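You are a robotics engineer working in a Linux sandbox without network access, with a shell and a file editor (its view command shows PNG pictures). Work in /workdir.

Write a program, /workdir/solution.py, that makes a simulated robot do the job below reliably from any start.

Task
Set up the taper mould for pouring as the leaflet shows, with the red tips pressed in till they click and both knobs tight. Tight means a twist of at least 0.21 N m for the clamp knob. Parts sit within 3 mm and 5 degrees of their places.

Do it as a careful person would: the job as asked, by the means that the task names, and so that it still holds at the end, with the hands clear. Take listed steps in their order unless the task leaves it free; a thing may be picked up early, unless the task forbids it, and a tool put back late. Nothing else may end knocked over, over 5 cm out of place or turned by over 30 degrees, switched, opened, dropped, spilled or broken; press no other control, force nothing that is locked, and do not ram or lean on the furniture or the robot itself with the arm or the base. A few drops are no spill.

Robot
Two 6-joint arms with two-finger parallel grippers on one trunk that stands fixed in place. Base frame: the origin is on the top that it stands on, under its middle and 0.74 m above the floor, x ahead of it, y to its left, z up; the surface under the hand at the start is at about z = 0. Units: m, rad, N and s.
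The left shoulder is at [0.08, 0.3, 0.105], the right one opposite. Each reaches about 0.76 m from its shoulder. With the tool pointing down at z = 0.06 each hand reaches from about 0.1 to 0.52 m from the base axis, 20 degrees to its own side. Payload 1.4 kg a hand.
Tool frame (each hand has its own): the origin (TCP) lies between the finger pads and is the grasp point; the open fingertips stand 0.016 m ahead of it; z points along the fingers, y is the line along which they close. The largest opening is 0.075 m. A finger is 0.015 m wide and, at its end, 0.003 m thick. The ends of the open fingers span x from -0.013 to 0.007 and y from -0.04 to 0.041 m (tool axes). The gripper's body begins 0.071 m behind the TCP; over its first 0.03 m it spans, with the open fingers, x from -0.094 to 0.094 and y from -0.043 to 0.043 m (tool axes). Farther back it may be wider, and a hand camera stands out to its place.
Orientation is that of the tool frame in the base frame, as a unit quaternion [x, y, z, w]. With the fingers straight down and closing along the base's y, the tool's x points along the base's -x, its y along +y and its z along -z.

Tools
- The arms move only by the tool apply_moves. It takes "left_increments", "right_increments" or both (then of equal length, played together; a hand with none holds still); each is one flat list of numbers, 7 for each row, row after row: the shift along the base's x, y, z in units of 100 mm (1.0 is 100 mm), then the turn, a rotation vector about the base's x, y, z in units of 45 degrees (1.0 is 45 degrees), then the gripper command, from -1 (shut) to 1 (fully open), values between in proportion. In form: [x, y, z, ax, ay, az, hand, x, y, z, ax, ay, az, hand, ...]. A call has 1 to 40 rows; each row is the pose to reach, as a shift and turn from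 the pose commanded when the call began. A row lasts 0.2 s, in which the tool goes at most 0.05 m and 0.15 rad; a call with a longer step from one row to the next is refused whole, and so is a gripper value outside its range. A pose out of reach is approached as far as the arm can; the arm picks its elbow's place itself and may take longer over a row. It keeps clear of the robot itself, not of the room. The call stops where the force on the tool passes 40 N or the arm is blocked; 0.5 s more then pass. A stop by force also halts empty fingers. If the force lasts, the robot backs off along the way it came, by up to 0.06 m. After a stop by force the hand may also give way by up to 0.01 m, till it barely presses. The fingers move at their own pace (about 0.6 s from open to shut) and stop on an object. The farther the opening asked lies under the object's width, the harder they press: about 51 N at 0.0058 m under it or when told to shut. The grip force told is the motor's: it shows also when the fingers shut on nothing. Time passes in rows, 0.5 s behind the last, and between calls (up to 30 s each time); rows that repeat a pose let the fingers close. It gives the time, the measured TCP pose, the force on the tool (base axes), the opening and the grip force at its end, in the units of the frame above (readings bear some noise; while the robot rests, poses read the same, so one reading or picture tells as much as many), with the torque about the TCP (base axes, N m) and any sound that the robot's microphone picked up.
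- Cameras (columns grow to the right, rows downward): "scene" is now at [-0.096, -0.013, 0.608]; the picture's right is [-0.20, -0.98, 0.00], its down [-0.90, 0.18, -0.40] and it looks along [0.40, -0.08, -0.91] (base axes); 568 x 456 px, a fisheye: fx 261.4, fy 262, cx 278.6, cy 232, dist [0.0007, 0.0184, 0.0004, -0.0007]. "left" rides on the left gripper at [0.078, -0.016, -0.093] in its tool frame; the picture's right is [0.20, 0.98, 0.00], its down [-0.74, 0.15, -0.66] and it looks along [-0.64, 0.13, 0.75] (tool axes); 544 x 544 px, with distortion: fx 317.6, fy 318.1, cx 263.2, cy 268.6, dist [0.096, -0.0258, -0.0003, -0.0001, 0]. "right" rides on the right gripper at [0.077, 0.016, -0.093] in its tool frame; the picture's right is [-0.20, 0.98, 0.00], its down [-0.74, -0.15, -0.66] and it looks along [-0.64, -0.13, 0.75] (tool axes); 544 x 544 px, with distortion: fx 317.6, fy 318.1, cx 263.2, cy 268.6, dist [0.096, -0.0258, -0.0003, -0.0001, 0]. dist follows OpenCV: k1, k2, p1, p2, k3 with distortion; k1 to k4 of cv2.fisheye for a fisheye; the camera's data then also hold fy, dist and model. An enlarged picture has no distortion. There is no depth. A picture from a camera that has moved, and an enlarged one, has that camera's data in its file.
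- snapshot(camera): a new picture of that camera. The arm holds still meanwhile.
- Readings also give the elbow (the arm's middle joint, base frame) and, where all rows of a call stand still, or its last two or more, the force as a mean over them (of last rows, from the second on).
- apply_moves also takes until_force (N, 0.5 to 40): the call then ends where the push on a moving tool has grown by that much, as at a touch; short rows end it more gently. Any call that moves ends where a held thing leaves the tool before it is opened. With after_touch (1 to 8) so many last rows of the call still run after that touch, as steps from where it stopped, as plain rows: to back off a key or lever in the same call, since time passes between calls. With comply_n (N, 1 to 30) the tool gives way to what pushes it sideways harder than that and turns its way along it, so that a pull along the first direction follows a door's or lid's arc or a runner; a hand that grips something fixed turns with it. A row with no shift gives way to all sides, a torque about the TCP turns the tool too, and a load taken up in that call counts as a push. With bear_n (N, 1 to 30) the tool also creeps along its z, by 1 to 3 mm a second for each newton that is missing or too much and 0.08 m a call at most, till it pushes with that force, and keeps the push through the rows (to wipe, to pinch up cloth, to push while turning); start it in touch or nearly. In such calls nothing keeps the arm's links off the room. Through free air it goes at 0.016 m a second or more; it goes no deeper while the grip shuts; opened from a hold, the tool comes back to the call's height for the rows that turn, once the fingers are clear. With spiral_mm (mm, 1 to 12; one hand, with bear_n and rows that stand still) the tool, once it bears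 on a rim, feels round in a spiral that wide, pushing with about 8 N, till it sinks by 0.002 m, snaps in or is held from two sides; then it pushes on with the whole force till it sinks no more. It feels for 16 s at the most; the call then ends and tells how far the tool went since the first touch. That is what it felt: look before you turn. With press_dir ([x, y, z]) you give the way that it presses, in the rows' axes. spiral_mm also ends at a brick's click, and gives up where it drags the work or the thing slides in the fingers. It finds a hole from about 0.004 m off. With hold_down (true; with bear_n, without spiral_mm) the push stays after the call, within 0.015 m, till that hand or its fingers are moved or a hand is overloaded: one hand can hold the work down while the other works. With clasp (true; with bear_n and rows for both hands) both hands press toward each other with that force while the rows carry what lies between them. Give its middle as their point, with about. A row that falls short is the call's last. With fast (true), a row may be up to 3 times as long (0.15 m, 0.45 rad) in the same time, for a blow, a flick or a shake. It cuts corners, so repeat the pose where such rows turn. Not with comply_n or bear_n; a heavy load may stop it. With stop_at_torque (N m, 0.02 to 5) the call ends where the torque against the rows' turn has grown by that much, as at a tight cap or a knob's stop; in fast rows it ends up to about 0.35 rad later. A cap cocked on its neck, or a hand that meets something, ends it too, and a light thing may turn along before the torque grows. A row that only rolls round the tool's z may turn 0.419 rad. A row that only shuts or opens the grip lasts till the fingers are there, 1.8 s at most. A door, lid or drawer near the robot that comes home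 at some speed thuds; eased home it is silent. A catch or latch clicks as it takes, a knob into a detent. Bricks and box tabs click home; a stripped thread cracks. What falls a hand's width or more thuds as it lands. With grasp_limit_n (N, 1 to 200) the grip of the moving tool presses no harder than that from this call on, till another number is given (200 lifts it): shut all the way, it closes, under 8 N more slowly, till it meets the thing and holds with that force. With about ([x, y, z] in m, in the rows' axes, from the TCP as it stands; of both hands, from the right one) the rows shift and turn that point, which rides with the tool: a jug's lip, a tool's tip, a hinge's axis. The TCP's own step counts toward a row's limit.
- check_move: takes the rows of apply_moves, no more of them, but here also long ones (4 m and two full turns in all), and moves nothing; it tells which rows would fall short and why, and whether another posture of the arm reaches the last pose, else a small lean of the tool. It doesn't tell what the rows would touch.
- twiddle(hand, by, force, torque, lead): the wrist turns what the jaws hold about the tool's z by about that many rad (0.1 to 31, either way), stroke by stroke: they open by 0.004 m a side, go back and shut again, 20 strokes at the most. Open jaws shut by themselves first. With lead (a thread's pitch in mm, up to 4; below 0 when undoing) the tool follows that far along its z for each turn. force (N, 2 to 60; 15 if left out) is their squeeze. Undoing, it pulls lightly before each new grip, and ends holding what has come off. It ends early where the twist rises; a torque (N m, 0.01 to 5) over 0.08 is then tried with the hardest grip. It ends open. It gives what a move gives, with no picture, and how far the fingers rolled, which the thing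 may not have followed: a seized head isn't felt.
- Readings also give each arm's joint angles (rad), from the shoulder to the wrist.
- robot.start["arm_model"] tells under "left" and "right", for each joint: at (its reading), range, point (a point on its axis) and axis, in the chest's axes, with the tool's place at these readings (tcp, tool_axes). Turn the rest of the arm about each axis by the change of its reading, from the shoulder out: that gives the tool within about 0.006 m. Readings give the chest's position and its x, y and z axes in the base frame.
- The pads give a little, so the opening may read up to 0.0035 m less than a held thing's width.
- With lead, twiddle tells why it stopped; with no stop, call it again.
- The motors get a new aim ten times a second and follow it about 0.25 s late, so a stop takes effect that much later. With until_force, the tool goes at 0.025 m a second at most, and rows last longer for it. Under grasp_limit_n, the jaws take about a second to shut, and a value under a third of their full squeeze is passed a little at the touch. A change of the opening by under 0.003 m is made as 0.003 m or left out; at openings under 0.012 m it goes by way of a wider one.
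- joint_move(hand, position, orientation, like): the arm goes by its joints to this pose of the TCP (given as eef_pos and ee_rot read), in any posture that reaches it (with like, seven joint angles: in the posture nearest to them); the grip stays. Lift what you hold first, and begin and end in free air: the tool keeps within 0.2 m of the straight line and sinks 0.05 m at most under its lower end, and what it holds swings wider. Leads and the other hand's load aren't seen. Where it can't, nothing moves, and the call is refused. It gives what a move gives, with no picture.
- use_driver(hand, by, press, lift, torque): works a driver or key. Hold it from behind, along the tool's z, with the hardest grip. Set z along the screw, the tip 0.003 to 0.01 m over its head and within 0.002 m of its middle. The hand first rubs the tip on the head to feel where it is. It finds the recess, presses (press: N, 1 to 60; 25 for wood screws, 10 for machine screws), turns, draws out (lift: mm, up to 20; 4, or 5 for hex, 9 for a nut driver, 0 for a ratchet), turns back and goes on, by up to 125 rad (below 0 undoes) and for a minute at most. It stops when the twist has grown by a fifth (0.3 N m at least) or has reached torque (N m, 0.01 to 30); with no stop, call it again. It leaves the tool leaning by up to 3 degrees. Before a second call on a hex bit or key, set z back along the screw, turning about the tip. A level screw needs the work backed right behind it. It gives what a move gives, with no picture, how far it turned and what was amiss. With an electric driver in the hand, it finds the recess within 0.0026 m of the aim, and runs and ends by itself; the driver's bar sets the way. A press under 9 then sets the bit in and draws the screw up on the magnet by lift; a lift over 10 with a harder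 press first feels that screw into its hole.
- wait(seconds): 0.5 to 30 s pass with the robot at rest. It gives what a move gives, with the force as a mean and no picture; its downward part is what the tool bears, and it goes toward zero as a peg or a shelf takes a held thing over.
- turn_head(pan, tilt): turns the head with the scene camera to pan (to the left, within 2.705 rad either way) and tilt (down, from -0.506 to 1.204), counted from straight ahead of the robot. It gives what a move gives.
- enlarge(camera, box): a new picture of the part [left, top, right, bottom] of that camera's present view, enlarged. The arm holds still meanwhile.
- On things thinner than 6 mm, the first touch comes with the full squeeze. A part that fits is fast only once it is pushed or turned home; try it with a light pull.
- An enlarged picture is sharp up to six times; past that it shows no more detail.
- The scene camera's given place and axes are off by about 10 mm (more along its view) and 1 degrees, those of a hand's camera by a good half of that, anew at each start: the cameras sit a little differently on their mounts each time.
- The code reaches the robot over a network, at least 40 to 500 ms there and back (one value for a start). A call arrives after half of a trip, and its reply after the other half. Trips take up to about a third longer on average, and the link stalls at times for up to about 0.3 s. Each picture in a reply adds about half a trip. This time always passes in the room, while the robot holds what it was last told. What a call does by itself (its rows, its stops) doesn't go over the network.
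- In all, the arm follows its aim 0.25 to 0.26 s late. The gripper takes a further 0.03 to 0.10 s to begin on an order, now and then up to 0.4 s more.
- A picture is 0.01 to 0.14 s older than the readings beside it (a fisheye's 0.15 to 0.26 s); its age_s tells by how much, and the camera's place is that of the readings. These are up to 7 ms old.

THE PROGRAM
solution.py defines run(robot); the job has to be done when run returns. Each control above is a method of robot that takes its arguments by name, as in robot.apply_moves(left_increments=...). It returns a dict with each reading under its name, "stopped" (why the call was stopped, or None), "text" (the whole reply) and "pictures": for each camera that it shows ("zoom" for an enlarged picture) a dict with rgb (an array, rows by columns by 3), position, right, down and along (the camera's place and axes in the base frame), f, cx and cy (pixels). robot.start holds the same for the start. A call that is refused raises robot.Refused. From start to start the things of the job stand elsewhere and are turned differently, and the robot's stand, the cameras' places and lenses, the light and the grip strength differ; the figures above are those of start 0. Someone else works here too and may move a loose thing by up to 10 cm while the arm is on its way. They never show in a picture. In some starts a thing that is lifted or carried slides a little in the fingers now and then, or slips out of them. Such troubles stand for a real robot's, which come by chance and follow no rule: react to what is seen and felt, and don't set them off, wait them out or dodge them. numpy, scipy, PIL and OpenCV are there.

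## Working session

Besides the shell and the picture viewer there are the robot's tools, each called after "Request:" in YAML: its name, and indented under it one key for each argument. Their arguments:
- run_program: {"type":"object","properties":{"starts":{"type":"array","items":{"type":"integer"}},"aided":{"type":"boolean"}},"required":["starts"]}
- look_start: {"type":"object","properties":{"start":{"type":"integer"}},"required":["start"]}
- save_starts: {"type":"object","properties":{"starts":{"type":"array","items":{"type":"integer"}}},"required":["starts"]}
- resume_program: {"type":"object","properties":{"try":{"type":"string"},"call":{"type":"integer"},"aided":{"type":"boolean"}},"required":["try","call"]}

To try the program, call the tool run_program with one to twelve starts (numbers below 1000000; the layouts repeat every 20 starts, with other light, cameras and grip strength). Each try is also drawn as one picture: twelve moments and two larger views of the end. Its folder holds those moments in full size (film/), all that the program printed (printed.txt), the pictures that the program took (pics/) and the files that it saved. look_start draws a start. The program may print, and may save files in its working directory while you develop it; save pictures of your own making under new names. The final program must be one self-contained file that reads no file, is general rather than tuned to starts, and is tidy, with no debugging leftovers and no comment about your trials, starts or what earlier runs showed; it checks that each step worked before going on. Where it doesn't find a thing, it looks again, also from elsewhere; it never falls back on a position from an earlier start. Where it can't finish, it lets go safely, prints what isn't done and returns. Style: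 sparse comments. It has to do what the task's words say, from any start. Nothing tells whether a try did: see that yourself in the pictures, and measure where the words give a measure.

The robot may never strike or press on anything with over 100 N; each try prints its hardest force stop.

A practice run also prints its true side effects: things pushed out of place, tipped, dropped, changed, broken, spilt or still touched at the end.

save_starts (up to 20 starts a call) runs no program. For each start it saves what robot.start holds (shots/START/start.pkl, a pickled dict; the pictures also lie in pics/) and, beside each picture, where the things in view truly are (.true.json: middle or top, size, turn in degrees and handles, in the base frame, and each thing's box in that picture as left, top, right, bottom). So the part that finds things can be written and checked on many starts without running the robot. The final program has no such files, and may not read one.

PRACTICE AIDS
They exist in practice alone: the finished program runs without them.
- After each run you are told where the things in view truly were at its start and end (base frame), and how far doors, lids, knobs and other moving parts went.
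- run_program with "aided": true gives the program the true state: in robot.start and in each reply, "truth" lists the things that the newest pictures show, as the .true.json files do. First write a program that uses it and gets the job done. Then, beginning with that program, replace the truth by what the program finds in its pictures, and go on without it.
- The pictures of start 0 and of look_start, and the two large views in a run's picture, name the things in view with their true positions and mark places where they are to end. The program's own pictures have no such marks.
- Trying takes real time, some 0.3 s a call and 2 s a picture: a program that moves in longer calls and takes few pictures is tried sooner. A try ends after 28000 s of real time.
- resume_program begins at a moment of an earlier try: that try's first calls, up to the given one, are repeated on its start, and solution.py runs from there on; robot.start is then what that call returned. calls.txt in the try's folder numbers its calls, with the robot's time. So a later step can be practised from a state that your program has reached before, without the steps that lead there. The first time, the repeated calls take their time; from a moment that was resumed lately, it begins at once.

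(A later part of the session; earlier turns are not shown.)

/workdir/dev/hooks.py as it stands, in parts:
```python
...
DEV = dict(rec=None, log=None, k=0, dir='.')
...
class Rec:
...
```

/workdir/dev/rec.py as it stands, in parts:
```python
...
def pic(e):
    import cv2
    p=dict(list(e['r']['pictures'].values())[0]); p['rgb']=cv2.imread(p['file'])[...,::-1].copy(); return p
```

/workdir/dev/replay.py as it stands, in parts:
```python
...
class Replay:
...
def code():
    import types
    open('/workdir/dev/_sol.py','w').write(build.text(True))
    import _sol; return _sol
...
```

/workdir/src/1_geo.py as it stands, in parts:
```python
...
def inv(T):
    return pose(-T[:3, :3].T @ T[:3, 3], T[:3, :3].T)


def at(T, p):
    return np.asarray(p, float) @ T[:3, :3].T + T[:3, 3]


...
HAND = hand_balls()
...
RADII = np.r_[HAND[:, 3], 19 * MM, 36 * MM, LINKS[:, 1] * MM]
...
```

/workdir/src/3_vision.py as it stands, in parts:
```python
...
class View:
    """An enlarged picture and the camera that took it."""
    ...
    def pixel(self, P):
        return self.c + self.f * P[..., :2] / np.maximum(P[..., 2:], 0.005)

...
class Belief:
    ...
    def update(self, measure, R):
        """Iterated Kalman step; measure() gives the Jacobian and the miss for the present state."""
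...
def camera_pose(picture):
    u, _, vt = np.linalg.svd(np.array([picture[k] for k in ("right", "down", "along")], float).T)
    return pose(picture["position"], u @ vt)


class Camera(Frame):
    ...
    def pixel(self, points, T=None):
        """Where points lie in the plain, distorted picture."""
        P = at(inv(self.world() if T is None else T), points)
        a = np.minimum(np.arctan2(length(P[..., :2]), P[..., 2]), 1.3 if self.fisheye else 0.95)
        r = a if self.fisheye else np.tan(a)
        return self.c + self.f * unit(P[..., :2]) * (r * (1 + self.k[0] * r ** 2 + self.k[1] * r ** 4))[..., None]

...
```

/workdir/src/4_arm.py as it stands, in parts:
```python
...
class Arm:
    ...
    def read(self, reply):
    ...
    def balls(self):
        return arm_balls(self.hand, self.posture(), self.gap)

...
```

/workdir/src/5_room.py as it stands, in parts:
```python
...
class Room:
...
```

```bash
cd /workdir; cat src/3_vision.py src/4_arm.py
```

```text
# ---------------------------------------------------------------- fitting edge models to pictures

class View:
    """An enlarged picture and the camera that took it."""

    def __init__(self, picture, camera):
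        self.rgb, self.camera = np.asarray(picture["rgb"]), camera
        self.nominal, self.c = picture["f"], np.array([picture["cx"], picture["cy"]])
        self.size = np.array(self.rgb.shape[1::-1])
        self.soft = cv2.GaussianBlur(self.rgb.astype(np.float32), (0, 0), 0.8)
        small = cv2.pyrDown(self.soft)
        level = cv2.GaussianBlur(small, (0, 0), 2) + 14
        self.slopes = [cv2.Sobel(small, -1, 1 - k, k) / 4 / level for k in (0, 1)]

    @property
    def f(self):
        return self.nominal * (1 + self.camera.lens)

    def pixel(self, P):
        return self.c + self.f * P[..., :2] / np.maximum(P[..., 2:], 0.005)

    def inside(self, uv, border=3):
        return ((uv > border) & (uv < self.size - 1 - border)).all(-1)

    def sample(self, uv, image=None):
        uv = uv.astype(np.float32)
        return cv2.remap(self.soft if image is None else image, uv[..., 0], uv[..., 1], cv2.INTER_LINEAR,
                         borderMode=cv2.BORDER_REPLICATE)

    def project(self, M, x, edges):
        """Pixels and inward normals of edges, how they shift with x (pose and lens), and pixels per metre."""
        M = M @ step(x)
        P = at(M, edges["point"])
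        depth = np.maximum(P[:, 2:], 0.005)
        p, scale = P[:, :2] / depth, self.f * (1 + x[6]) / depth
        along, inward = ((d[:, :2] - p * d[:, 2:]) for d in (edges[k] @ M[:3, :3].T for k in ("along", "inward")))
        normal = unit(along[:, ::-1] * [1, -1])
        normal *= np.where((normal * inward).sum(1) < 0, -1, 1)[:, None]
        g = (np.c_[normal, -(normal * p).sum(1)] * scale) @ M[:3, :3]
        J = np.c_[g, np.cross(edges["point"], g), self.f * (normal * p).sum(1)]
        return self.c + scale * depth * p, normal, J, scale[:, 0]

    def nearest_edges(self, uv, normal, cue, reach):
        """Offset to the likeliest edge along each normal, and its strength."""
        s = np.arange(-2 * reach - 4, 2 * reach + 5) / 2
        line, side = uv[:, None] + s[None, :, None] * normal[:, None], normal[:, None, ::-1] * [1.2, -1.2]
        colour = (self.sample(line) + self.sample(line + side) + self.sample(line - side)) / 3
        level = ndimage.uniform_filter1d(colour, 21, axis=1, mode="nearest")[:, 4:-4] + 14
        slope, s = (colour[:, 6:-2] - colour[:, 2:-6]) / level, s[5:-5]
        e = np.where(cue[:, None] == ANY, length(slope), np.einsum("nsk,nk->ns", slope, CUES[cue]))
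        mid = e[:, 1:-1]
        peak = (mid >= e[:, :-2]) & (mid > e[:, 2:]) & (mid > 0.03)
        n, k = np.arange(len(uv)), (peak * np.minimum(mid, 0.5) * np.exp(-(s / reach) ** 2)).argmax(1)
        a, b, c = e[n, k], e[n, k + 1], e[n, k + 2]
        return s[k] + 0.25 * np.clip((c - a) / np.maximum(2 * b - a - c, 1e-9), -1, 1), b * peak[n, k]

    def responses(self, keys, blur):
        """For each cue and direction, the strongest such edge near each pixel of the halved picture."""
        maps, size = [], 2 * round(blur / 2) + 1
        for cue, k in zip(*np.divmod(keys, 12)):
            slope = self.slopes[0] * math.cos(k * math.pi / 6) + self.slopes[1] * math.sin(k * math.pi / 6)
            e = np.clip(length(slope) * 0.7 if cue == ANY else slope @ CUES[cue], 0.04, 0.3) - 0.04
            maps.append(np.pad(cv2.blur(cv2.dilate(e, np.ones((size, size))), (size, size)), 1))
        return np.array(maps) / 0.26

    def guesses(self, M, C, edges, rng):
        """A few likely values of x, from a cloud of tries that narrows round by round."""
        edges = edges[rng.permutation(len(edges))[:110]]
        _, normal, J, _ = self.project(M, np.zeros(7), edges)
        L = np.linalg.cholesky(C)
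        spread = np.percentile(length(J @ L), 80)
        if spread < 2:
            return [np.zeros(7)]
        turn = np.rint(np.arctan2(normal[:, 1], normal[:, 0]) * 6 / math.pi).astype(int) % 12
        keys, which = np.unique(edges["cue"] * 12 + turn, return_inverse=True)
        Z, blur = 1.3 * rng.normal(size=(2000, 7)), spread / 2
        shape = np.linalg.inv(np.linalg.cholesky((J @ L).T @ (J @ L) / len(J) + blur ** 2 * np.eye(7)))
        while True:
            X = Z @ L.T
            R = M[:3, :3] @ Rotation.from_rotvec(X[:, 3:6]).as_matrix()
            uv = self.pixel(edges["point"] @ R.transpose(0, 2, 1) + at(M, X[:, :3])[:, None])
            maps = self.responses(keys, max(blur, 2))
            u, v = (np.clip(uv[..., k] / 2 + 1.5, 0, maps.shape[2 - k] - 1).astype(int) for k in (0, 1))
            score = maps[which, v, u] @ edges["weight"] / edges["weight"].sum() - 0.003 * (Z * Z).sum(1)
            Z = Z[np.argsort(-score)[:80]]
            if blur < 2.5:
                break
            Z = np.vstack([Z, np.repeat(Z, 12, 0) + 0.7 * blur * rng.normal(size=(960, 7)) @ shape])
            blur /= 2
        found = [np.zeros(7)]
        for x in Z @ L.T:
            if len(found) < 4 and all(np.abs(J @ (x - other)).max() > 4 for other in found):
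                found.append(x)
        return found

    def track(self, M, x, C, edges, reaches):
        """Refines x. Also gives the share of the edges found, and the fit as rows A with A x = z."""
        prior = linalg.block_diag(np.linalg.inv(C), 1.0)
        for reach in reaches:
            uv, normal, J, scale = self.project(M, x, edges)
            blur = np.hypot(0.45, 0.13 * MM * scale)
            reach = round(reach * max(1, np.median(blur)))
            d, strength = self.nearest_edges(uv, normal, edges["cue"], reach)
            trust = edges["weight"] * np.minimum(strength / 0.2, 1) * self.inside(uv)
            J = np.c_[J, 0.7 * blur]
            d, y = d + J[:, :7] @ x, np.r_[x, 0]
            for _ in range(3):
                w = trust / (1 + ((d - J @ y) / (0.4 * reach)) ** 2) ** 2
                w = w / blur ** 2 / (1 + w.sum() / 40)
                y = np.linalg.solve(prior + J.T @ (J * w[:, None]), J.T @ (w * d))
            x = y[:7]
        hits = (np.abs(d - J @ y) < 1.8 * blur) & (strength > 0.06) & self.inside(uv)
        info, pull = J.T @ (J * w[:, None]), J.T @ (w * d)
        share = info[:7, 7] / (info[7, 7] + 1)
        values, vectors = np.linalg.eigh(info[:7, :7] - np.outer(share, info[7, :7]))
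        roots = np.sqrt(np.maximum(values, 1e-6))
        return (x, np.average(hits, weights=edges["weight"]), roots[:, None] * vectors.T,
                vectors.T @ (pull[:7] - share * pull[7]) / roots)


# ---------------------------------------------------------------- what is known, and how well

def spread(shift, turn, lift=None, tilt=None):
    """Standard deviations of a pose, from mm and degrees; lift and tilt default to shift and turn."""
    lift, tilt = shift if lift is None else lift, turn if tilt is None else tilt
    return np.array([shift * MM, shift * MM, lift * MM, tilt * DEG, tilt * DEG, turn * DEG])


class Belief:
    """One Gaussian over the errors of all arms, cameras and parts."""

    def __init__(self):
        self.P, self.owners = np.zeros((0, 0)), []

    def add(self, owner, sd):
        n = len(self.P)
        self.P = linalg.block_diag(self.P, np.diag(np.square(sd)))
        self.owners.append(owner)
        return np.arange(n, len(self.P))

    def fade(self, slots, keep, C):
        self.P[slots] *= keep
        self.P[:, slots] *= keep
        self.P[np.ix_(slots, slots)] += C

    def surprise(self, H, miss, R):
        return miss @ np.linalg.solve(H @ self.P @ H.T + R, miss)

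    def update(self, measure, R):
        """Iterated Kalman step; measure() gives the Jacobian and the miss for the present state."""
        total = np.zeros(len(self.P))
        for _ in range(3):
            H, miss = measure()
            gain = np.linalg.solve(H @ self.P @ H.T + R, H @ self.P).T
            dx = gain @ (miss + H @ total) - total
            total += dx
            for owner in self.owners:
                owner.nudge(dx[owner.slots])
        P = self.P - gain @ (H @ self.P)
        self.P = (P + P.T) / 2


class Frame:
    """Something rigid whose pose T in its parent's frame is uncertain."""

    def __init__(self, belief, T, sd, parent=None):
        self.belief, self.T, self.parent = belief, T, parent
        self.slots = belief.add(self, sd)

    def world(self):
        return self.parent.world() @ self.T if self.parent else self.T

    def motion(self):
        """How the errors move it, as a twist in the base frame."""
        J = self.parent.motion() if self.parent else np.zeros((6, len(self.belief.P)))
        J[:, self.slots[:6]] += adjoint(self.world())
        return J

    def against(self, other):
        """How the errors move it against another frame, in its own axes."""
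        return adjoint(inv(self.world())) @ (self.motion() - (other.motion() if other else 0))

    def nudge(self, dx):
        self.T = self.T @ step(dx)

    def loosen(self, sd, axes=None):
        """Adds doubt, along its own axes or those of a pose in its own frame."""
        A = np.diag(sd) if axes is None else adjoint(axes) * sd
        self.belief.fade(self.slots[:6], 1, A @ A.T)

    def attach(self, parent):
        T, F = self.world(), np.eye(len(self.belief.P))
        F[self.slots] = self.against(parent)
        self.belief.P = F @ self.belief.P @ F.T
        self.parent, self.T = parent, inv(parent.world()) @ T if parent else T

    def constrain(self, residual, sd):
        """Takes in that residual(T) is about zero."""
        def measure():
            H, miss = np.zeros((len(sd), len(self.belief.P))), -residual(self.T)
            H[:, self.slots] = np.transpose([residual(self.T @ step(1e-6 * e)) + miss for e in np.eye(6)]) / 1e-6
            return H, miss

        self.belief.update(measure, np.diag(np.square(sd)))


class Body(Frame):
    def __init__(self, belief, kind):
        super().__init__(belief, pose(), np.zeros(6))
        self.kind, self.known, self.seat = kind, False, None

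    def put(self, T, sd, parent=None):
        self.T, self.parent, self.known = T, parent, True
        self.belief.fade(self.slots, 0, np.diag(np.square(sd)))

    def middle(self):
        return at(self.world(), (self.kind.low + self.kind.high) / 2)

    def corners(self):
        return at(self.world(), list(itertools.product(*zip(self.kind.low, self.kind.high))))


def camera_pose(picture):
    u, _, vt = np.linalg.svd(np.array([picture[k] for k in ("right", "down", "along")], float).T)
    return pose(picture["position"], u @ vt)


class Camera(Frame):
    def __init__(self, belief, name, picture, arm=None):
        T = inv(arm.sent) @ camera_pose(picture) if arm else camera_pose(picture)
        super().__init__(belief, T, np.r_[spread(5, 0.6, 9) if arm else spread(9, 1, 15), 0.004], arm)
        self.name, self.lens, self.size = name, 0.0, np.array(np.shape(picture["rgb"])[1::-1])
        self.f, self.c, self.k = picture["f"], np.array([picture["cx"], picture["cy"]]), picture["dist"][:2]
        self.fisheye = picture.get("model") == "fisheye"

    def nudge(self, dx):
        super().nudge(dx)
        self.lens += dx[6]

    def pixel(self, points, T=None):
        """Where points lie in the plain, distorted picture."""
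        P = at(inv(self.world() if T is None else T), points)
        a = np.minimum(np.arctan2(length(P[..., :2]), P[..., 2]), 1.3 if self.fisheye else 0.95)
        r = a if self.fisheye else np.tan(a)
        return self.c + self.f * unit(P[..., :2]) * (r * (1 + self.k[0] * r ** 2 + self.k[1] * r ** 4))[..., None]

    def box(self, points, border):
        """The square of the plain picture that takes in the points."""
        uv = np.clip(self.pixel(points), 0, self.size)
        side = np.clip(np.ptp(uv, axis=0).max() + 2 * border, self.size[0] / (6 if self.fisheye else 3), self.size.min())
        corner = np.clip((uv.min(0) + uv.max(0) - side) / 2, 0, self.size - side)
        return [int(v) for v in (*corner, *(corner + side))]


# ---------------------------------------------------------------- the arms

STIFFNESS = np.array([80, 80, 80, 10, 10, 10.0])
FRICTION = np.array([0.3, 0.45, 0.5, 0.33, 0.42, 0.4]) * DEG
FLEX = np.array([0, 0.06, 0.04, 0.4, 0.4, 0.2]) * DEG
PLAY = 0.06 * DEG
SLACK = 0.08 * DEG
PAD = np.array([-5, 0, 6]) * MM


class Trouble(Exception):
    """A step that did not work."""


def between(A, B, shift, turn=0.1):
    """Evenly spaced poses after A, up to B."""
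    d, w = B[:3, 3] - A[:3, 3], rotvec(B[:3, :3] @ A[:3, :3].T)
    n = int(max(length(d) / shift, length(w) / turn)) + 1
    return [pose(A[:3, 3] + d * k / n, rot(w * k / n) @ A[:3, :3]) for k in range(1, n + 1)]


def raised(hand, q, height):
    """The posture with the tool that much higher, leaning outward as far as its reach demands."""
    T, _, axes = chain(hand, q)
    T = shifted(T, height * UP)
    for lean in np.arange(0, 1.5, 0.05):
        higher = ik(hand, turned(T, -lean * axes[1], T[:3, 3]), 0.04)
        if higher is not None:
            return higher
    return q


class Arm:
    """One arm. Postures are true joint angles; its orders allow for offsets, friction and load."""

    def __init__(self, robot, belief, hand):
        self.robot, self.belief, self.hand = robot, belief, hand
        self.errors = np.stack([np.zeros(6), FLEX, np.zeros(6)])
        self.slots = belief.add(self, np.r_[1.1, 1.1, 1.1, 1.1, 1.3, 2, 0, 0.05, 0.08, 0.3, 0.4, 0.1, [0.08] * 6] * DEG)
        self.lag = np.stack([np.zeros(6), FRICTION], 1)
        self.lag_doubt = np.tile(np.diag([0.2 * DEG, 0.12 * DEG]) ** 2, (6, 1, 1))
        self.way, self.q, self.opening = np.zeros(6), None, WIDEST
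        self.held, self.calibrated = None, False
        self.read(robot.start)
        self.sent = self.tcp
        self.camera = Camera(belief, hand, robot.start["pictures"][hand], self)

    def read(self, reply):
        self.reply, self.gap = reply, reply[self.hand + "_finger_gap"]
        self.tcp = pose(reply[self.hand + "_eef_pos"], Rotation.from_quat(reply[self.hand + "_ee_rot"]).as_matrix())
        q = np.array(reply[self.hand + "_joint angles"])[[0, 1, 3, 4, 5, 6]]
        finer = ik(self.hand, self.tcp)
        if finer is not None and np.abs(finer - q).max() < DEG:
            q = (q + 2 * finer) / 3
        keep = 1.0 if self.q is None else math.exp(-np.abs(q - self.q).max() / 0.6)
        self.errors[2] *= keep
        self.belief.fade(self.slots[12:], keep, np.eye(6) * ((1 - keep ** 2) * SLACK ** 2 + (0.03 * DEG) ** 2))
        self.q, self.weight = q, own_weight(self.hand, q)

    def nudge(self, dx):
        self.errors = self.errors + dx.reshape(3, 6)

    def error(self, weight):
        return self.errors[0] + self.errors[1] * weight + self.errors[2] - PLAY * self.way

    def posture(self):
        return self.q + self.error(self.weight)

    def world(self):
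        return fk(self.hand, self.posture())

    def motion(self):
        _, points, axes = chain(self.hand, self.posture())
        twists, J = np.c_[np.cross(points, axes), axes].T, np.zeros((6, len(self.belief.P)))
        J[:, self.slots] = np.hstack([twists, twists * self.weight, twists])
        return J

    def balls(self):
        return arm_balls(self.hand, self.posture(), self.gap)

    def sag(self, q):
        """What the held part's weight takes from each joint."""
        if not self.held:
            return np.zeros(6)
        return torques(self.hand, q, self.held.kind.weight * UP, self.held.T[:3, 3]) / STIFFNESS

    def send(self, poses, **options):
        """Plays the poses as rows; tells whether they all ran."""
        poses = [T for A, B in zip([self.sent] + poses, poses) for T in between(A, B, 0.049, 0.147)]
        for k in range(0, len(poses), 40):
            rows = [np.r_[10 * (T[:3, 3] - self.sent[:3, 3]), rotvec(T[:3, :3] @ self.sent[:3, :3].T) * 4 / math.pi,
                          2 * self.opening / WIDEST - 1] for T in poses[k:k + 40]]
            self.read(self.robot.apply_moves(**{self.hand + "_increments": np.ravel(rows).tolist()}, **options))
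            self.sent = poses[k:k + 40][-1]
            if self.reply["stopped"]:
                note("STOPPED", self.hand, self.reply["stopped"])  # dev
                self.sent, self.way = self.tcp, np.zeros(6)
                return False
        return True

    def follow(self, postures, free=True):
        """Goes through the postures, a row for each. In free air it learns how the joints lag."""
        orders, before = [], self.q
        last = self.posture()
        for q in postures:
            self.way = np.clip(self.way + (q - last) / (0.12 * DEG), -1, 1)
            orders.append(q - self.error(own_weight(self.hand, q)) + self.sag(q) + self.lag[:, 0]
                          + self.way * self.lag[:, 1])
            last = q
        if not self.send(list(fk(self.hand, np.array(orders)))):
            return False
        if free:
            self.learn_lag(orders[-1] - self.q - self.sag(self.q), np.abs(self.q - before))
        return True

    def learn_lag(self, lag, moved):
        far = min(moved.max() / 0.5, 1)
        self.lag[:, 0] *= 1 - 0.4 * far
        self.lag_doubt += np.diag([(0.03 + 0.12 * far) * DEG, 0.01 * DEG]) ** 2
        for j in np.flatnonzero((moved > 0.2 * DEG) & (np.abs(self.way) > 0.9)):
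            h, P = np.array([1, self.way[j]]), self.lag_doubt[j]
            gain = P @ h / (h @ P @ h + (0.15 * DEG) ** 2)
            self.lag[j] += gain * np.clip(lag[j] - h @ self.lag[j], -DEG, DEG)
            self.lag_doubt[j] -= np.outer(gain, h @ P)

    def line(self, *goals, pace=0.012, free=True):
        """Straight moves of the tool through the poses."""
        poses = [T for A, B in zip((self.world(),) + goals, goals) for T in between(A, B, pace)]
        postures = [ik(self.hand, T) for T in poses]
        if any(q is None for q in postures):
            raise Trouble("the way is out of reach")
        return self.follow(postures, free)

    def open_to(self, opening):
        self.opening = min(opening, WIDEST)
        return self.send([self.sent])

    def push(self, force, point, rows=6):
        """Builds up a force at a point of the tool, by orders that lie as far off as the joints yield."""
        q = self.q + self.sag(self.q) + self.lag[:, 0]
        give = torques(self.hand, self.q, force, point) / STIFFNESS
        return self.send([fk(self.hand, q + give * share) for share in np.linspace(0, 1, rows + 1)[1:]])

    def relax(self):
        self.way = np.zeros(6)
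        return self.send(between(self.sent, fk(self.hand, self.q + self.sag(self.q) + self.lag[:, 0]), 0.025))
```

```bash
cd /workdir; cat src/5_room.py src/6_find.py src/7_job.py
```

```text
# ---------------------------------------------------------------- the room: what is where, and ways through it

CLEAR = 0.025
FLOOR = np.diag(np.r_[spread(0.12, 0.08), 1e-4] ** 2)


class Room:
    def __init__(self, robot):
        self.robot, self.rng, self.belief = robot, np.random.default_rng(0), Belief()
        self.arms = [Arm(robot, self.belief, hand) for hand in SIDE]
        self.scene = Camera(self.belief, "scene", robot.start["pictures"]["scene"])
        self.head = camera_pose(robot.start["pictures"]["scene"])
        self.stand, self.walls = robot_shape(), Shape()
        counts = {BASE: 1, RACK: 1, BLOCK: 1, TIP: 5, BRACE: 1, TUBE: 5, TROUGH: 1, KNOB: 2, BRIDGE: 1, PIN: 5}
        self.parts = {kind: [Body(self.belief, kind) for _ in range(n)] for kind, n in counts.items()}
        self.base = self.parts[BASE][0]

    def bodies(self):
        return [body for group in self.parts.values() for body in group if body.known]

    def family(self, body):
        return [body] + [kin for child in self.bodies() if child.parent is body for kin in self.family(child)]

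    # -------- looking

    def turn_head(self, pan, tilt):
        self.robot.turn_head(pan=pan, tilt=tilt)
        head = camera_pose(self.robot.snapshot(camera="scene")["pictures"]["scene"])
        self.scene.T, self.head = head @ inv(self.head) @ self.scene.T, head
        self.scene.loosen(spread(3, 0.4))

    def look(self, camera, points, border=12):
        box = camera.box(np.reshape(points, (-1, 3)), border)
        return View(self.robot.enlarge(camera=camera.name, box=box)["pictures"]["zoom"], camera)

    def behind_arms(self, P, camera):
        eye, hidden = camera.world()[:3, 3], np.zeros(len(P), bool)
        rays, far = unit(P - eye), length(P - eye)
        for arm in self.arms:
            centres = arm.balls() - eye
            radii = RADII + (1 * MM if camera is arm.camera else 4 * MM if arm.calibrated else 12 * MM)
            centres, radii = (a[length(centres) > radii + 0.025] for a in (centres, radii))
            along = rays @ centres.T
            hidden |= (((centres ** 2).sum(1) - along ** 2 < radii ** 2) & (along > 0) & (along < far[:, None])).any(1)
        return hidden

    def visible(self, view, body, x):
        """The edges of a body and what it carries that the view shows, were the body moved by x."""
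        T, camera, family = body.world(), view.camera.world(), self.family(body)
        eye = at(inv(T @ step(x)), camera[:3, 3])
        places, edges = [inv(T) @ kin.world() for kin in family], []
        for kin, place in zip(family, places):
            own = kin.kind.shape.outline(at(inv(place), eye))
            own["point"] = at(place, own["point"])
            own["along"], own["inward"] = own["along"] @ place[:3, :3].T, own["inward"] @ place[:3, :3].T
            edges.append(own)
        edges = np.concatenate(edges)
        for kin, place in zip(family, places):
            edges = edges[~kin.kind.shape.hides(at(inv(place), edges["point"]), at(inv(place), eye), -0.6 * MM)]
        whole, P = len(edges), at(T @ step(x), edges["point"])
        seen = view.inside(view.pixel(at(inv(camera), P))) & ~self.behind_arms(P, view.camera)
        for other in self.bodies():
            if other not in family:
                back = inv(other.world())
                seen[seen] = ~other.kind.shape.hides(at(back, P[seen]), at(back, camera[:3, 3]), 0.5 * MM)
        return edges[seen], seen.sum() / max(whole, 1)

    def see(self, view, body, least=0.45, doubt=None):
        """Fits a body to a view and takes that in. False where it isn't there, None where it is hidden.

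        With doubt, the body may have moved by about that much since it was last seen.
        """
        camera, lens = view.camera, np.eye(len(self.belief.P))[view.camera.slots[6]]
        M, H = inv(camera.world()) @ body.world(), np.vstack([body.against(camera), lens])
        loose = np.diag(np.r_[np.zeros(6) if doubt is None else doubt, 0] ** 2)
        C = H @ self.belief.P @ H.T + FLOOR + loose
        edges, shown = self.visible(view, body, np.zeros(6))
        if len(edges) < 14 or shown < 0.12:
            return None
        fits = [view.track(M, x, C, edges, (5, 3, 2)) for x in view.guesses(M, C, edges, self.rng)]
        x = max(fits, key=lambda fit: fit[1] - 0.004 * fit[0] @ np.linalg.solve(C, fit[0]))[0]
        edges, shown = self.visible(view, body, x)
        if len(edges) < 14 or shown < 0.12:
            return None
        x, share, A, z = view.track(M, x, C, edges, (3, 2, 2))
        R = np.eye(7) + A @ FLOOR @ A.T
        surprise = self.belief.surprise(A @ H, z, R + A @ loose @ A.T)
        trace(view, body, M, x, edges, shown, share, surprise)  # dev
        if share < least or surprise > 45:
            return False
        fitted, zoom = M @ step(x), camera.lens + x[6]

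        def measure():
            off = np.r_[unstep(inv(fitted) @ inv(camera.world()) @ body.world()), camera.lens - zoom]
            return A @ np.vstack([body.against(camera), lens]), z - A @ (x + off)

        body.loosen(np.sqrt(loose.diagonal()[:6]))
        self.belief.update(measure, R)
        return True

    # -------- moving

    def clearance(self, arm, postures, gap, skip=()):
        """For each posture, how far arm and load keep from everything, beyond the margins."""
        P, size = arm_balls(arm.hand, postures, gap), RADII + MARGINS
        hand, links = slice(0, len(RADII) - len(LINKS)), np.arange(len(RADII) - len(LINKS), len(RADII))
        if arm.held:
            T = fk(arm.hand, postures) @ arm.held.T
            P = np.concatenate([P, arm.held.kind.skin @ T[:, :3, :3].transpose(0, 2, 1) + T[:, None, :3, 3]], 1)
            size = np.r_[size, np.zeros(len(arm.held.kind.skin))]
        d = np.full(P.shape[:2], 1.0)
        solids = [(pose(), self.stand), (pose(), self.walls)]
        solids += [(b.world(), b.kind.shape) for b in self.bodies() if b is not arm.held and b not in skip]
        for T, shape in solids:
            if shape.solids:
                low, high = shape.bounds()
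                near = length(P - at(T, (low + high) / 2)) < length(high - low) / 2 + size + CLEAR
                near[:, links[:3]] &= shape is not self.stand
                d[near] = np.minimum(d[near], shape.distance(at(inv(T), P[near])))
        other = self.arms[1 - self.arms.index(arm)]
        for k in [*range(0, 9, 2), *range(len(HAND), len(RADII))]:
            d = np.minimum(d, length(P - other.balls()[k]) - RADII[k])
        for k in links[:7]:
            d[:, hand] = np.minimum(d[:, hand], length(P[:, hand] - P[:, k, None]) - RADII[k])
        return (np.minimum(d, P[..., 2]) - size).min(1)

    def rate(self, arm, routes):
        """For each route of postures: its cost, closely spaced postures, and the rows needed up to each."""
        paths = []
        for route in routes:
            route = np.array(route)
            sweep = length(np.diff(arm_balls(arm.hand, route, 0.0), axis=0)).max(1)
            marks = np.r_[0, np.cumsum(sweep + 0.05 * length(np.diff(route, axis=0)) + 1e-6)]
            s = np.linspace(0, 1, 8 + int(marks[-1] / 0.022))
            s = marks[-1] * (s - 0.1 * np.sin(2 * math.pi * s))
            paths.append(np.stack([np.interp(s, marks, angles) for angles in route.T], 1))
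        room = self.clearance(arm, np.concatenate(paths), max(arm.gap, arm.opening))
        rated = []
        for path, c in zip(paths, np.split(room, np.cumsum([len(p) for p in paths]))):
            T = fk(arm.hand, path)
            shift = length(np.diff(T[:, :3, 3], axis=0))
            turn = length(np.diff(T[:, :3, :3], axis=0).reshape(-1, 9)) / math.sqrt(2)
            sweep, tight = np.maximum(shift, 0.15 * turn), np.minimum(c[1:], c[:-1])
            rows = np.max([shift / 0.043, turn / 0.128, sweep / (0.008 + 1.4 * np.maximum(tight, 0))], 0)
            hit = max(min(c[0], c[-1], 2 * MM) - c.min(), 0)
            cost = rows.sum() + 300 * sweep @ (1 - ramp(tight, 0, CLEAR)) ** 2 + 2e4 * hit
            rated.append((cost, hit, path, np.r_[0, np.cumsum(rows)]))
        return rated

    def travel(self, arm, goal):
        """Moves to a posture round whatever is in the way, the slower the closer it comes."""
        start = arm.posture()
        ups = [[raised(arm.hand, q, h) if h else q for h in (0, 0.035, 0.08, 0.16)] for q in (start, goal)]
        routes = [[start, a, (a + b) / 2, b, goal] for a in ups[0] for b in ups[1]]
        best = None
        for attempt in range(10):
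            for route, rating in zip(routes, self.rate(arm, routes)):
                if best is None or rating[0] < best[0][0]:
                    best = rating, route
            (cost, hit, path, rows), route = best
            if hit == 0 and (cost < rows[-1] + 14 or attempt > 2):
                break
            noise = self.rng.normal(size=(20, 3, 6)) * self.rng.choice([0.05, 0.15, 0.4], (20, 1, 1))
            noise[:, 1, 1] -= np.abs(noise[:, 1, 0])
            routes = [[start, *np.clip(route[1:4] + n * [[0.4], [1], [0.4]], LOW + 0.05, HIGH - 0.05), goal] for n in noise]
        note("travel", arm.hand, "tries", attempt, "cost %.0f rows %.0f hit %.1f" % (cost, rows[-1], hit / MM))  # dev
        if hit > 2 * MM:
            raise Trouble("there is no free way")
        ticks = np.linspace(0, rows[-1], int(rows[-1]) + 2)
        ticks = np.r_[ticks[1:-1], ticks[-1] - 0.3 * ticks[1], ticks[-1]]
        if not arm.follow(np.stack([np.interp(ticks, rows, angles) for angles in path.T], 1)):
            raise Trouble("the arm was stopped")

    def park(self, arm):
        if np.abs(arm.posture() - PARK).max() > 0.1:
            self.travel(arm, PARK)


# ---------------------------------------------------------------- finding things on the table

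CELL = 0.003
GRID = np.stack(np.meshgrid(np.arange(-0.15, 0.84, CELL), np.arange(-0.9, 1.05, CELL), indexing="ij"), -1)


def colours(view):
    """How much each pixel looks like each of the colours in the job."""
    r, g, b = np.log(view.soft + 8).transpose(2, 0, 1)
    wood = ramp(r - b, 0.4, 0.55) * ramp(r - g, 0.1, 0.18) * ramp(r - g, 0.62, 0.52) * ramp(g - b, 1.1, 0.95)
    light = g - (np.percentile(g[wood > 0.5], 60) if wood.mean() > 0.03 else np.median(g))
    grey = ramp(r - b, 0.6, 0.4)
    return {"wood": wood * ramp(light, -0.9, -0.6),
            "red": ramp(r - g, 0.75, 1.1),
            "teal": ramp(g - r, 0.0, 0.15) * ramp(b - r, -0.1, 0.05) * ramp(light, 0.3, 0.0),
            "gold": ramp(g - b, 0.9, 1.25) * ramp(r - g, 0.65, 0.5),
            "brown": ramp(r - g, 0.25, 0.42) * ramp(r - g, 1.0, 0.8) * ramp(light, -0.35, -0.7),
            "black": grey * ramp(light, -0.25, -0.55),
            "pale": grey * ramp(light, -0.6, -0.2),
            "white": grey * ramp(light, 0.1, 0.4)}


# The patch by which a kind is spotted: colour, height over its foot, half length and half width (mm).
PATCHES = {BASE: ("teal", 10, 170, 40), TIP: ("red", 14, 14, 14), BRACE: ("brown", 7, 165, 22),
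           TUBE: ("black", 100, 8, 8), TROUGH: ("pale", 14, 165, 26), KNOB: ("black", 19, 15, 15),
           BRIDGE: ("gold", 10, 114, 8), PIN: ("white", 146, 7, 7)}
HOLDERS = {RACK: (TUBE, 0.048), BLOCK: (PIN, 0.045)}


class Survey:
    """Views of the table, laid out as maps from above."""

    def __init__(self, room, views):
        self.room, self.views = room, []
        for view in views:
            T, coarse = view.camera.world(), np.mgrid[0:view.size[1]:6, 0:view.size[0]:6][::-1].transpose(1, 2, 0)
            rays = np.c_[(coarse.reshape(-1, 2) - view.c) / view.f, np.ones(coarse.size // 2)]
            hidden = room.behind_arms(at(T, unit(rays)), view.camera).reshape(coarse.shape[:2])
            free = cv2.resize(1 - hidden.astype(np.float32), tuple(int(n) for n in view.size))
            self.views.append((view, inv(T), colours(view), free))

    def map(self, colour, height):
        total, weight = np.zeros(GRID.shape[:2], np.float32), 1e-3
        for view, back, maps, free in self.views:
            uv = view.pixel(at(back, np.dstack([GRID, np.full(GRID.shape[:2], height)])))
            seen = view.inside(uv) * view.sample(uv, free)
            total, weight = total + seen * view.sample(uv, cv2.blur(maps[colour], (3, 3))), weight + seen
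        return total / weight

    def spots(self, kind, offsets=(0.0,), count=4):
        """The likeliest poses of a part, or of a row of them."""
        colour, height, long, wide = PATCHES[kind]
        image = self.map(colour, kind.stand + height * MM)
        n = int((long + 30 + np.abs(offsets).max() / MM) * MM / CELL)
        x, y = np.mgrid[-n:n + 1, -n:n + 1] * CELL / MM
        scores, period = [], 2 * math.pi if abs(sum(offsets)) > MM else math.pi
        yaws = np.arange(0, period, 3 * DEG) if kind.long or np.any(offsets) else [0.0]
        for yaw in yaws:
            u, v = x * math.cos(yaw) + y * math.sin(yaw), y * math.cos(yaw) - x * math.sin(yaw)
            d = np.min([np.maximum(abs(u - o / MM) - long, abs(v) - wide) if kind.long else np.hypot(u - o / MM, v) - wide
                        for o in offsets], 0)
            inner, band = ramp(d, 2, -1), (d > 7) & (d < 19)
            scores.append(cv2.filter2D(image, -1, inner / inner.sum() - band / band.sum()))
        best, which, found = np.max(scores, 0), np.argmax(scores, 0), []
        for _ in range(count):
            cell = np.unravel_index(best.argmax(), best.shape)
            if best[cell] > 0.2:
                found.append(flat(*GRID[cell], kind.stand, yaws[which[cell]]))
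                note("spot", kind.name, GRID[cell].round(3), round(yaws[which[cell]] / DEG), round(best[cell], 2))  # dev
            best[length(GRID - GRID[cell]) < 0.03 + 0.3 * long * MM] = 0
        return found

    def walls(self):
        """The walls that bound the table, and whatever large and white stands on it."""
        wood = cv2.morphologyEx((self.map("wood", 0) > 0.5).astype(np.uint8), cv2.MORPH_OPEN, np.ones((9, 9))) > 0
        white = cv2.morphologyEx((self.map("pale", 0) > 0.5).astype(np.uint8), cv2.MORPH_CLOSE, np.ones((3, 3)))
        wood &= GRID[..., 0] > 0.05
        shape = Shape()
        if wood.any():
            back, left = np.percentile(GRID[wood], 99.9, axis=0) / MM
            shape.box(back, 1500, -1500, 1500, 0, 1500).box(-500, 1500, max(left, 400), 1500, 0, 1500)
            note("walls", back, left)  # dev
            white[(GRID[..., 0] < 0.3) | (GRID[..., 0] > (back - 30) * MM) | (wood.sum(0) < 20)] = 0
            white[:, GRID[0, :, 1] > (left - 30) * MM] = 0
            count, labels, stats, _ = cv2.connectedComponentsWithStats(cv2.erode(white, np.ones((2, 2))))
            for k in range(1, count):
                if stats[k, cv2.CC_STAT_AREA] > 0.022 / CELL ** 2:
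                    P = GRID[labels == k] / MM
                    front = np.percentile(P[:, 0], 3)
                    foot = P[P[:, 0] < front + 25, 1]
                    for z in range(0, 300, 50):
                        shape.box(front - 3 + 0.15 * z, back, foot.min() - 5, foot.max() + 5, z, z + 50)
                    note("leaflet", front, foot.min(), foot.max())  # dev
        return shape


class Finder:
    def __init__(self, room):
        self.room = room

    def scan(self, centres=tuple(itertools.product((0.1, 0.43), (-0.52, -0.16, 0.2, 0.6))), size=0.21):
        square = np.array([(-1, -1, 0), (-1, 1, 0), (1, -1, 0), (1, 1, 0)]) * size
        return Survey(self.room, [self.room.look(self.room.scene, square + [*c, 0], 0) for c in centres])

    def try_spot(self, body, T, camera):
        """Looks closely at a spot, and keeps the body there if it fits."""
        room, was = self.room, body.T
        middle = at(T, (body.kind.low + body.kind.high) / 2)
        if any(other.kind.shape.distance(at(inv(other.world()), [middle]))[0] < 4 * MM for other in room.bodies()
               if other not in room.family(body)) or room.stand.distance(middle[None])[0] < 0.02:
            return False
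        sd = spread(14, 2.5 if body.kind.long else 14 if body.kind.period else 0.1, 0.1, 0.1)
        body.put(T, sd)
        view = room.look(camera, [kin.corners() for kin in room.family(body)])
        body.known = bool(room.see(view, body, 0.5))
        if not body.known:
            body.T = was
        return body.known

    def find(self, survey, body, camera):
        room, kind = self.room, body.kind
        if kind not in HOLDERS:
            return any(self.try_spot(body, T, camera) for T in survey.spots(kind, count=3 + 2 * len(room.parts[kind])))
        member, pitch = HOLDERS[kind]
        for k, child in enumerate(room.parts[member]):
            child.put(flat((k - 2) * pitch, 0, member.stand), spread(0.3, 0.1, 0.1, 0.8 if member is PIN else 0.3), body)
        for T in survey.spots(member, [child.T[0, 3] for child in room.parts[member]]):
            if self.try_spot(body, shifted(T, -member.stand * UP), camera):
                return True
        for child in room.parts[member]:
            child.known = False
        return False

    def find_all(self, survey, camera):
        for kind in (BASE, BLOCK, RACK, TROUGH, BRACE, BRIDGE, TIP, KNOB):
            for body in self.room.parts[kind]:
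                if not body.known and not self.find(survey, body, camera):
                    break


def run(robot):
    robot = Rec(robot)  # dev
    room = Room(robot)
    for arm in room.arms:
        arm.follow(np.linspace(arm.posture(), PARK, 19)[1:])
    room.turn_head(0.0, 1.1)
    finder = Finder(room)
    survey = finder.scan()
    room.walls = survey.walls()
    finder.find_all(survey, room.scene)
    print({k.name: sum(b.known for b in g) for k, g in room.parts.items() if not all(b.known for b in g)})
    state(room)  # dev
```

```bash
cd /workdir; cat dev/hooks.py dev/build.py dev/replay.py dev/t_find.py dev/rec.py
```

```text
# ================================================================ dev hooks
import os, pickle, time, sys
np.set_printoptions(precision=2, suppress=True, linewidth=200)
OPT = {}
DEV = dict(rec=None, log=None, k=0, dir='.')


def note(*a):
    if DEV['log'] is None:
        DEV['log'] = open(DEV['dir'] + '/notes.txt', 'w')
    r = DEV['rec']
    print(f'[{r.n} {r.t:.0f}s]' if r else '', *a, file=DEV['log'], flush=True)


def trace(view, body, M, x, edges, shown, share, surprise):
    DEV['k'] += 1
    note(f'  see#{DEV["k"]} {view.camera.name} {body.kind.name} n={len(edges)} shown={shown:.2f} share={share:.2f} chi={surprise:.0f}',
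         (x[:3] / MM).round(1), (x[3:6] / DEG).round(1))
    if OPT.get('draw', True):
        im = view.rgb[..., ::-1].copy()
        for X, c in ((np.zeros(7), (255, 0, 255)), (x, (0, 255, 0))):
            for p in view.project(M, X, edges)[0]:
                if np.abs(p).max() < 2000:
                    cv2.circle(im, tuple(np.rint(p * 8).astype(int).tolist()), 7, c, -1, cv2.LINE_AA, 3)
        cv2.imwrite(f'{DEV["dir"]}/see{DEV["k"]:04d}.jpg', im, [cv2.IMWRITE_JPEG_QUALITY, 80])


NAMES = dict(base='mould base', tip='mould tip', brace='tube brace', tube='mould tube', trough='pouring trough',
             knob='clamp knob', bridge='wick bridge', pin='wick pin')


def state(room, only=None):
    truth = DEV['rec'].truth
    for b in room.bodies():
        if only is not None and b not in only:
            continue
        m = b.middle()
        c = [t for t in truth if t['name'] == NAMES.get(b.kind.name)]
        t = min(c, key=lambda t: length(t['centre'] - m)) if c else None
        sd = np.sqrt(np.diag(b.against(None) @ room.belief.P @ b.against(None).T))
        note('   ', b.kind.name, (m / MM).round(1), 'yaw %.1f tilt %.1f' % (yaw_of(b.world()) / DEG, tilt_of(b.world()) / DEG), 'sd', (sd[:3] / MM).round(1),
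             *(('true', (np.array(t['centre']) / MM).round(), t['yaw'], t['tilt']) if t and length(t['centre'] - m) < 0.05 else ()))


class Rec:
    def __init__(s, robot):
        s.r, s.Refused, s.start, s.n, s.t, s.truth = robot, robot.Refused, robot.start, 0, 0.0, []
        s.f = None if hasattr(robot, 'replay') else open('log.pkl', 'wb')
        DEV['rec'] = s
        s.put('start', {}, robot.start)

    def put(s, name, kw, r):
        s.t = r.get('time', s.t)
        t = r.get('truth')
        if t:
            s.truth = t['things'] if isinstance(t, dict) else t
        if s.f:
            d = dict(r, pictures={c: dict(p, rgb=None) for c, p in r.get('pictures', {}).items()})
            pickle.dump(dict(n=s.n, name=name, kw=kw, r=d, tag=''), s.f)
            s.f.flush()

    def __getattr__(s, name):
        if name.startswith('__'):
        f = getattr(s.r, name)

        def g(**kw):
            r = f(**kw)
            s.n += 1
            s.put(name, kw, r)
            return r
        return g
"""build.py [dev]: concatenate src into solution.py; without dev, lines marked '# dev' are dropped"""
import sys,glob
def text(dev):
    t=''.join(open(f).read() for f in sorted(glob.glob('/workdir/src/[0-9]_*.py')))
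    if not dev: return ''.join(l for l in t.splitlines(True) if not l.rstrip().endswith('# dev'))
    return t+open('/workdir/dev/hooks.py').read()
if __name__=='__main__':
    dev=len(sys.argv)>1
    t=text(dev)+''.join('\n'+a for a in sys.argv[2:])+('\n' if dev else '')
    compile(t,'solution.py','exec'); open('/workdir/solution.py','w').write(t); print(len(t.splitlines()),'lines')
"""replay.py RUN: feeds a recorded run's replies to the present code (valid while the calls are the same)"""
import sys,os,glob,shutil; sys.path.insert(0,'/workdir/dev')
import rec,build,cv2
class End(BaseException): pass
class Replay:
    replay=True
    class Refused(Exception): pass
    def __init__(s,run): s.log=rec.load(run); s.k=0; s.start=s.get()
    def get(s):
        r=dict(s.log[s.k]['r']); r['pictures']={c:dict(p,rgb=cv2.imread(p['file'])[...,::-1].copy()) for c,p in r['pictures'].items()}; s.k+=1; return r
    def __getattr__(s,name):
        def g(**kw):
            if s.k>=len(s.log) or s.log[s.k]['name']!=name: raise End(f'call {s.k}: {name}')
            return s.get()
        return g
def code():
    import types
    open('/workdir/dev/_sol.py','w').write(build.text(True))
    import _sol; return _sol
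if __name__=='__main__':
    S=code(); shutil.rmtree('/workdir/rp',ignore_errors=True); os.makedirs('/workdir/rp'); S.DEV['dir']='/workdir/rp'
    for a in sys.argv[2:]: exec(a,S.__dict__)
    try: S.run(Replay(sys.argv[1]))
    except End as e: print('replay ended at',e)
from replay import *
import time
S=code(); globals().update({k:v for k,v in S.__dict__.items() if not k.startswith('__')}); DEV['dir']='/workdir/rp'; os.makedirs('/workdir/rp',exist_ok=True)
r=Replay(sys.argv[1]); room=Room(Rec(r)); views=[]
for e in r.log:
    if e['name']=='apply_moves' and not views:
        for a in room.arms: a.read(e['r'])
    if e['name']=='enlarge' and len(views)<8:
        p=rec.pic(e); room.scene.T=camera_pose(p); views.append(View(p,room.scene))
t=time.time(); sv=Survey(room,views); print(time.time()-t); room.walls=sv.walls()
for k in PATCHES: sv.spots(k,np.arange(-2,3)*{TUBE:.048,PIN:.045}[k] if k in(TUBE,PIN) else (0.0,),7 if k in(TIP,KNOB) else 2)
print(time.time()-t)
ims=[sv.map(c,z)[::-1,::-1] for c,z in (('wood',0),('red',.012),('teal',.01),('gold',.01),('brown',.02),('black',.02),('pale',.01),('white',.15))]
cv2.imwrite('/workdir/pics/m.png',255*np.vstack([np.hstack(ims[k:k+2]) for k in (0,2,4,6)]))
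import pickle, time, numpy as np
class Rec:
    """dev-only recorder"""
    def __init__(s, robot):
        s.r=robot; s.Refused=robot.Refused; s.start=robot.start; s.f=open('log.pkl','wb'); s.n=0; s.tag=''
        s.put('start',{},robot.start)
    def put(s,name,kw,r):
        import cv2
        d={k:v for k,v in r.items() if k!='pictures'}
        d['pictures']={c:{k:(v if k!='rgb' else None) for k,v in p.items()} for c,p in r.get('pictures',{}).items()}
        pickle.dump(dict(n=s.n,name=name,kw=kw,r=d,tag=s.tag),s.f); s.f.flush()
    def __getattr__(s,name):
        f=getattr(s.r,name)
        def g(**kw):
            r=f(**kw); s.n+=1; s.put(name,kw,r); return r
        return g
def load(run):
    import glob, cv2
    d=glob.glob(f'/workdir/runs/{run}*')[0] if not str(run).startswith('/') else run
    out=[]
    with open(d+'/log.pkl','rb') as f:
        while True:
            try: out.append(pickle.load(f))
            except EOFError: break
    files=sorted(glob.glob(d+'/pics/*.png'),key=lambda f:int(f.split('/')[-1].split('_')[0]))
    files=[f for f in files if not f.split('/')[-1].startswith('000_')]
    k=0
    for e in out:
        for c,p in e['r']['pictures'].items():
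            if e['name']=='start': p['file']=f'{d}/pics/000_{c}.png'
            elif k<len(files): p['file']=files[k]; k+=1
    return out
def pic(e):
    import cv2
    p=dict(list(e['r']['pictures'].values())[0]); p['rgb']=cv2.imread(p['file'])[...,::-1].copy(); return p
```

View /workdir/start0/pics/000_scene.png

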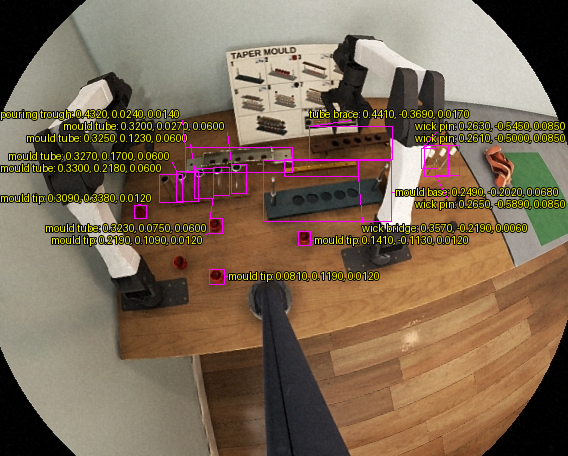

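```bash
cd /workdir; ls runs runs/012* | head -60; ls shots/0 shots/0/pics; cat shots/0/pics/*scene*.true.json | head -c 3000; ls pics | head -100
```

```text
runs:
002_start0
003_start14
004_start0
005_start14
006_start14
007_start14
008_start14
009_start14
010_start0
010_start19
011_start19
012_start10

runs/012_start10:
calls.txt
film
film.png
log.pkl
pics
printed.txt
ramp.pkl
solution.py
shots/0:
pics
start.pkl

shots/0/pics:
000_left.json
000_left.png
000_left.true.json
000_right.json
000_right.png
000_right.true.json
000_scene.json
000_scene.png
000_scene.true.json
{"time_s": 0.0, "things": [{"name": "mould base", "centre": [0.249, -0.202, 0.068], "size": [0.34, 0.08, 0.135], "yaw": -90.0, "tilt": 0, "foot_top_z": [0.0, 0.135], "box": [263, 160, 391, 221]}, {"name": "mould tube", "centre": [0.33, 0.218, 0.06], "size": [0.024, 0.024, 0.1], "yaw": -93.0, "tilt": 0, "foot_top_z": [0.01, 0.11], "box": [159, 174, 182, 202]}, {"name": "mould tube", "centre": [0.327, 0.17, 0.06], "size": [0.024, 0.024, 0.1], "yaw": -93.0, "tilt": 0, "foot_top_z": [0.01, 0.11], "box": [176, 171, 198, 201]}, {"name": "mould tube", "centre": [0.325, 0.123, 0.06], "size": [0.024, 0.024, 0.1], "yaw": -93.0, "tilt": 0, "foot_top_z": [0.01, 0.11], "box": [194, 168, 213, 198]}, {"name": "wick pin", "centre": [0.261, -0.5, 0.085], "size": [0.014, 0.014, 0.154], "yaw": -87.0, "tilt": 1, "foot_top_z": [0.008, 0.162], "box": [421, 148, 437, 168]}, {"name": "mould tube", "centre": [0.323, 0.075, 0.06], "size": [0.024, 0.024, 0.1], "yaw": -93.0, "tilt": 0, "foot_top_z": [0.01, 0.11], "box": [213, 167, 229, 195]}, {"name": "wick pin", "centre": [0.263, -0.545, 0.085], "size": [0.014, 0.014, 0.154], "yaw": -87.0, "tilt": 1, "foot_top_z": [0.008, 0.162], "box": [424, 145, 448, 176]}, {"name": "mould tube",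 "centre": [0.32, 0.027, 0.06], "size": [0.024, 0.024, 0.1], "yaw": -93.0, "tilt": 0, "foot_top_z": [0.01, 0.11], "box": [231, 164, 246, 193]}, {"name": "wick pin", "centre": [0.265, -0.589, 0.085], "size": [0.014, 0.014, 0.154], "yaw": -87.0, "tilt": 1, "foot_top_z": [0.008, 0.162], "box": [435, 145, 459, 175]}, {"name": "tube brace", "centre": [0.441, -0.369, 0.017], "size": [0.33, 0.044, 0.009], "yaw": -86.0, "tilt": 0, "foot_top_z": [0.012, 0.021], "box": [309, 126, 392, 159]}, {"name": "pouring trough", "centre": [0.432, 0.024, 0.014], "size": [0.33, 0.052, 0.028], "yaw": -96.0, "tilt": 0, "foot_top_z": [0.0, 0.028], "box": [185, 147, 292, 172]}, {"name": "wick bridge", "centre": [0.357, -0.219, 0.006], "size": [0.228, 0.016, 0.012], "yaw": -91.0, "tilt": 0, "foot_top_z": [0.0, 0.012], "box": [284, 159, 358, 176]}, {"name": "mould tip", "centre": [0.309, 0.338, 0.012], "size": [0.031, 0.031, 0.024], "yaw": 142.0, "tilt": 0, "foot_top_z": [0.0, 0.024], "box": [134, 205, 146, 218]}, {"name": "mould tip", "centre": [0.219, 0.109, 0.012], "size": [0.031, 0.031, 0.024], "yaw": -159.0, "tilt": 0, "foot_top_z": [0.0, 0.024], "box": [209, 218, 222, 233]}, {"name": "mould tip", "centre": [0.081, 0.119, 0.012], "size": [0.031, 0.031, 0.024], "yaw": -46.0, "tilt": 0, "foot_top_z": [0.0, 0.024], "box": [209, 269, 224, 284]}, {"name": "mould tip", "centre": [0.141, -0.113, 0.012], "size": [0.031, 0.031, 0.024], "yaw": 107.0, "tilt": 0, "foot_top_z": [0.0, 0.024], "box": [298, 231, 310, 245]}]}all0.png
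all12.png
all16.png
all4.png
all8.png
allA.png
allB.png
left.png
m.png
m1.png
m2.png
right.png
```

```bash
cd /workdir/dev; cat > t_balls.py <<'EOF'
from replay import *
S=code(); globals().update({k:v for k,v in S.__dict__.items() if not k.startswith('__')}); DEV['dir']='/workdir/rp'; os.makedirs('/workdir/rp',exist_ok=True)
r=Replay(sys.argv[1]); room=Room(Rec(r)); views=[]; ims=[]
for e in r.log:
    if e['name']=='apply_moves':
        for a in room.arms: a.read(e['r'])
    if e['name']=='enlarge' and len(views)<8:
        p=rec.pic(e); room.scene.T=camera_pose(p); v=View(p,room.scene); views.append(v)
        im=v.rgb[...,::-1].copy()
        for a in room.arms:
            P=at(inv(room.scene.T),a.balls())
            for k,(q,rad) in enumerate(zip(P,RADII)):
                if q[2]>0.05 and (k>=len(HAND) or k<12):
                    uv=v.pixel(q)
                    if np.abs(uv).max()<3000: cv2.circle(im,tuple(uv.astype(int).tolist()),int(v.f*rad/q[2]),(0,255,0) if k>=len(HAND) else (255,0,255),1,cv2.LINE_AA)
        ims.append(cv2.resize(im,(450,450)))
cv2.imwrite('/workdir/pics/m.png',np.vstack([np.hstack(ims[4:8][::-1]),np.hstack(ims[:4][::-1])]))
EOF
python3 t_balls.py 012
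```

```text
(no output)
```

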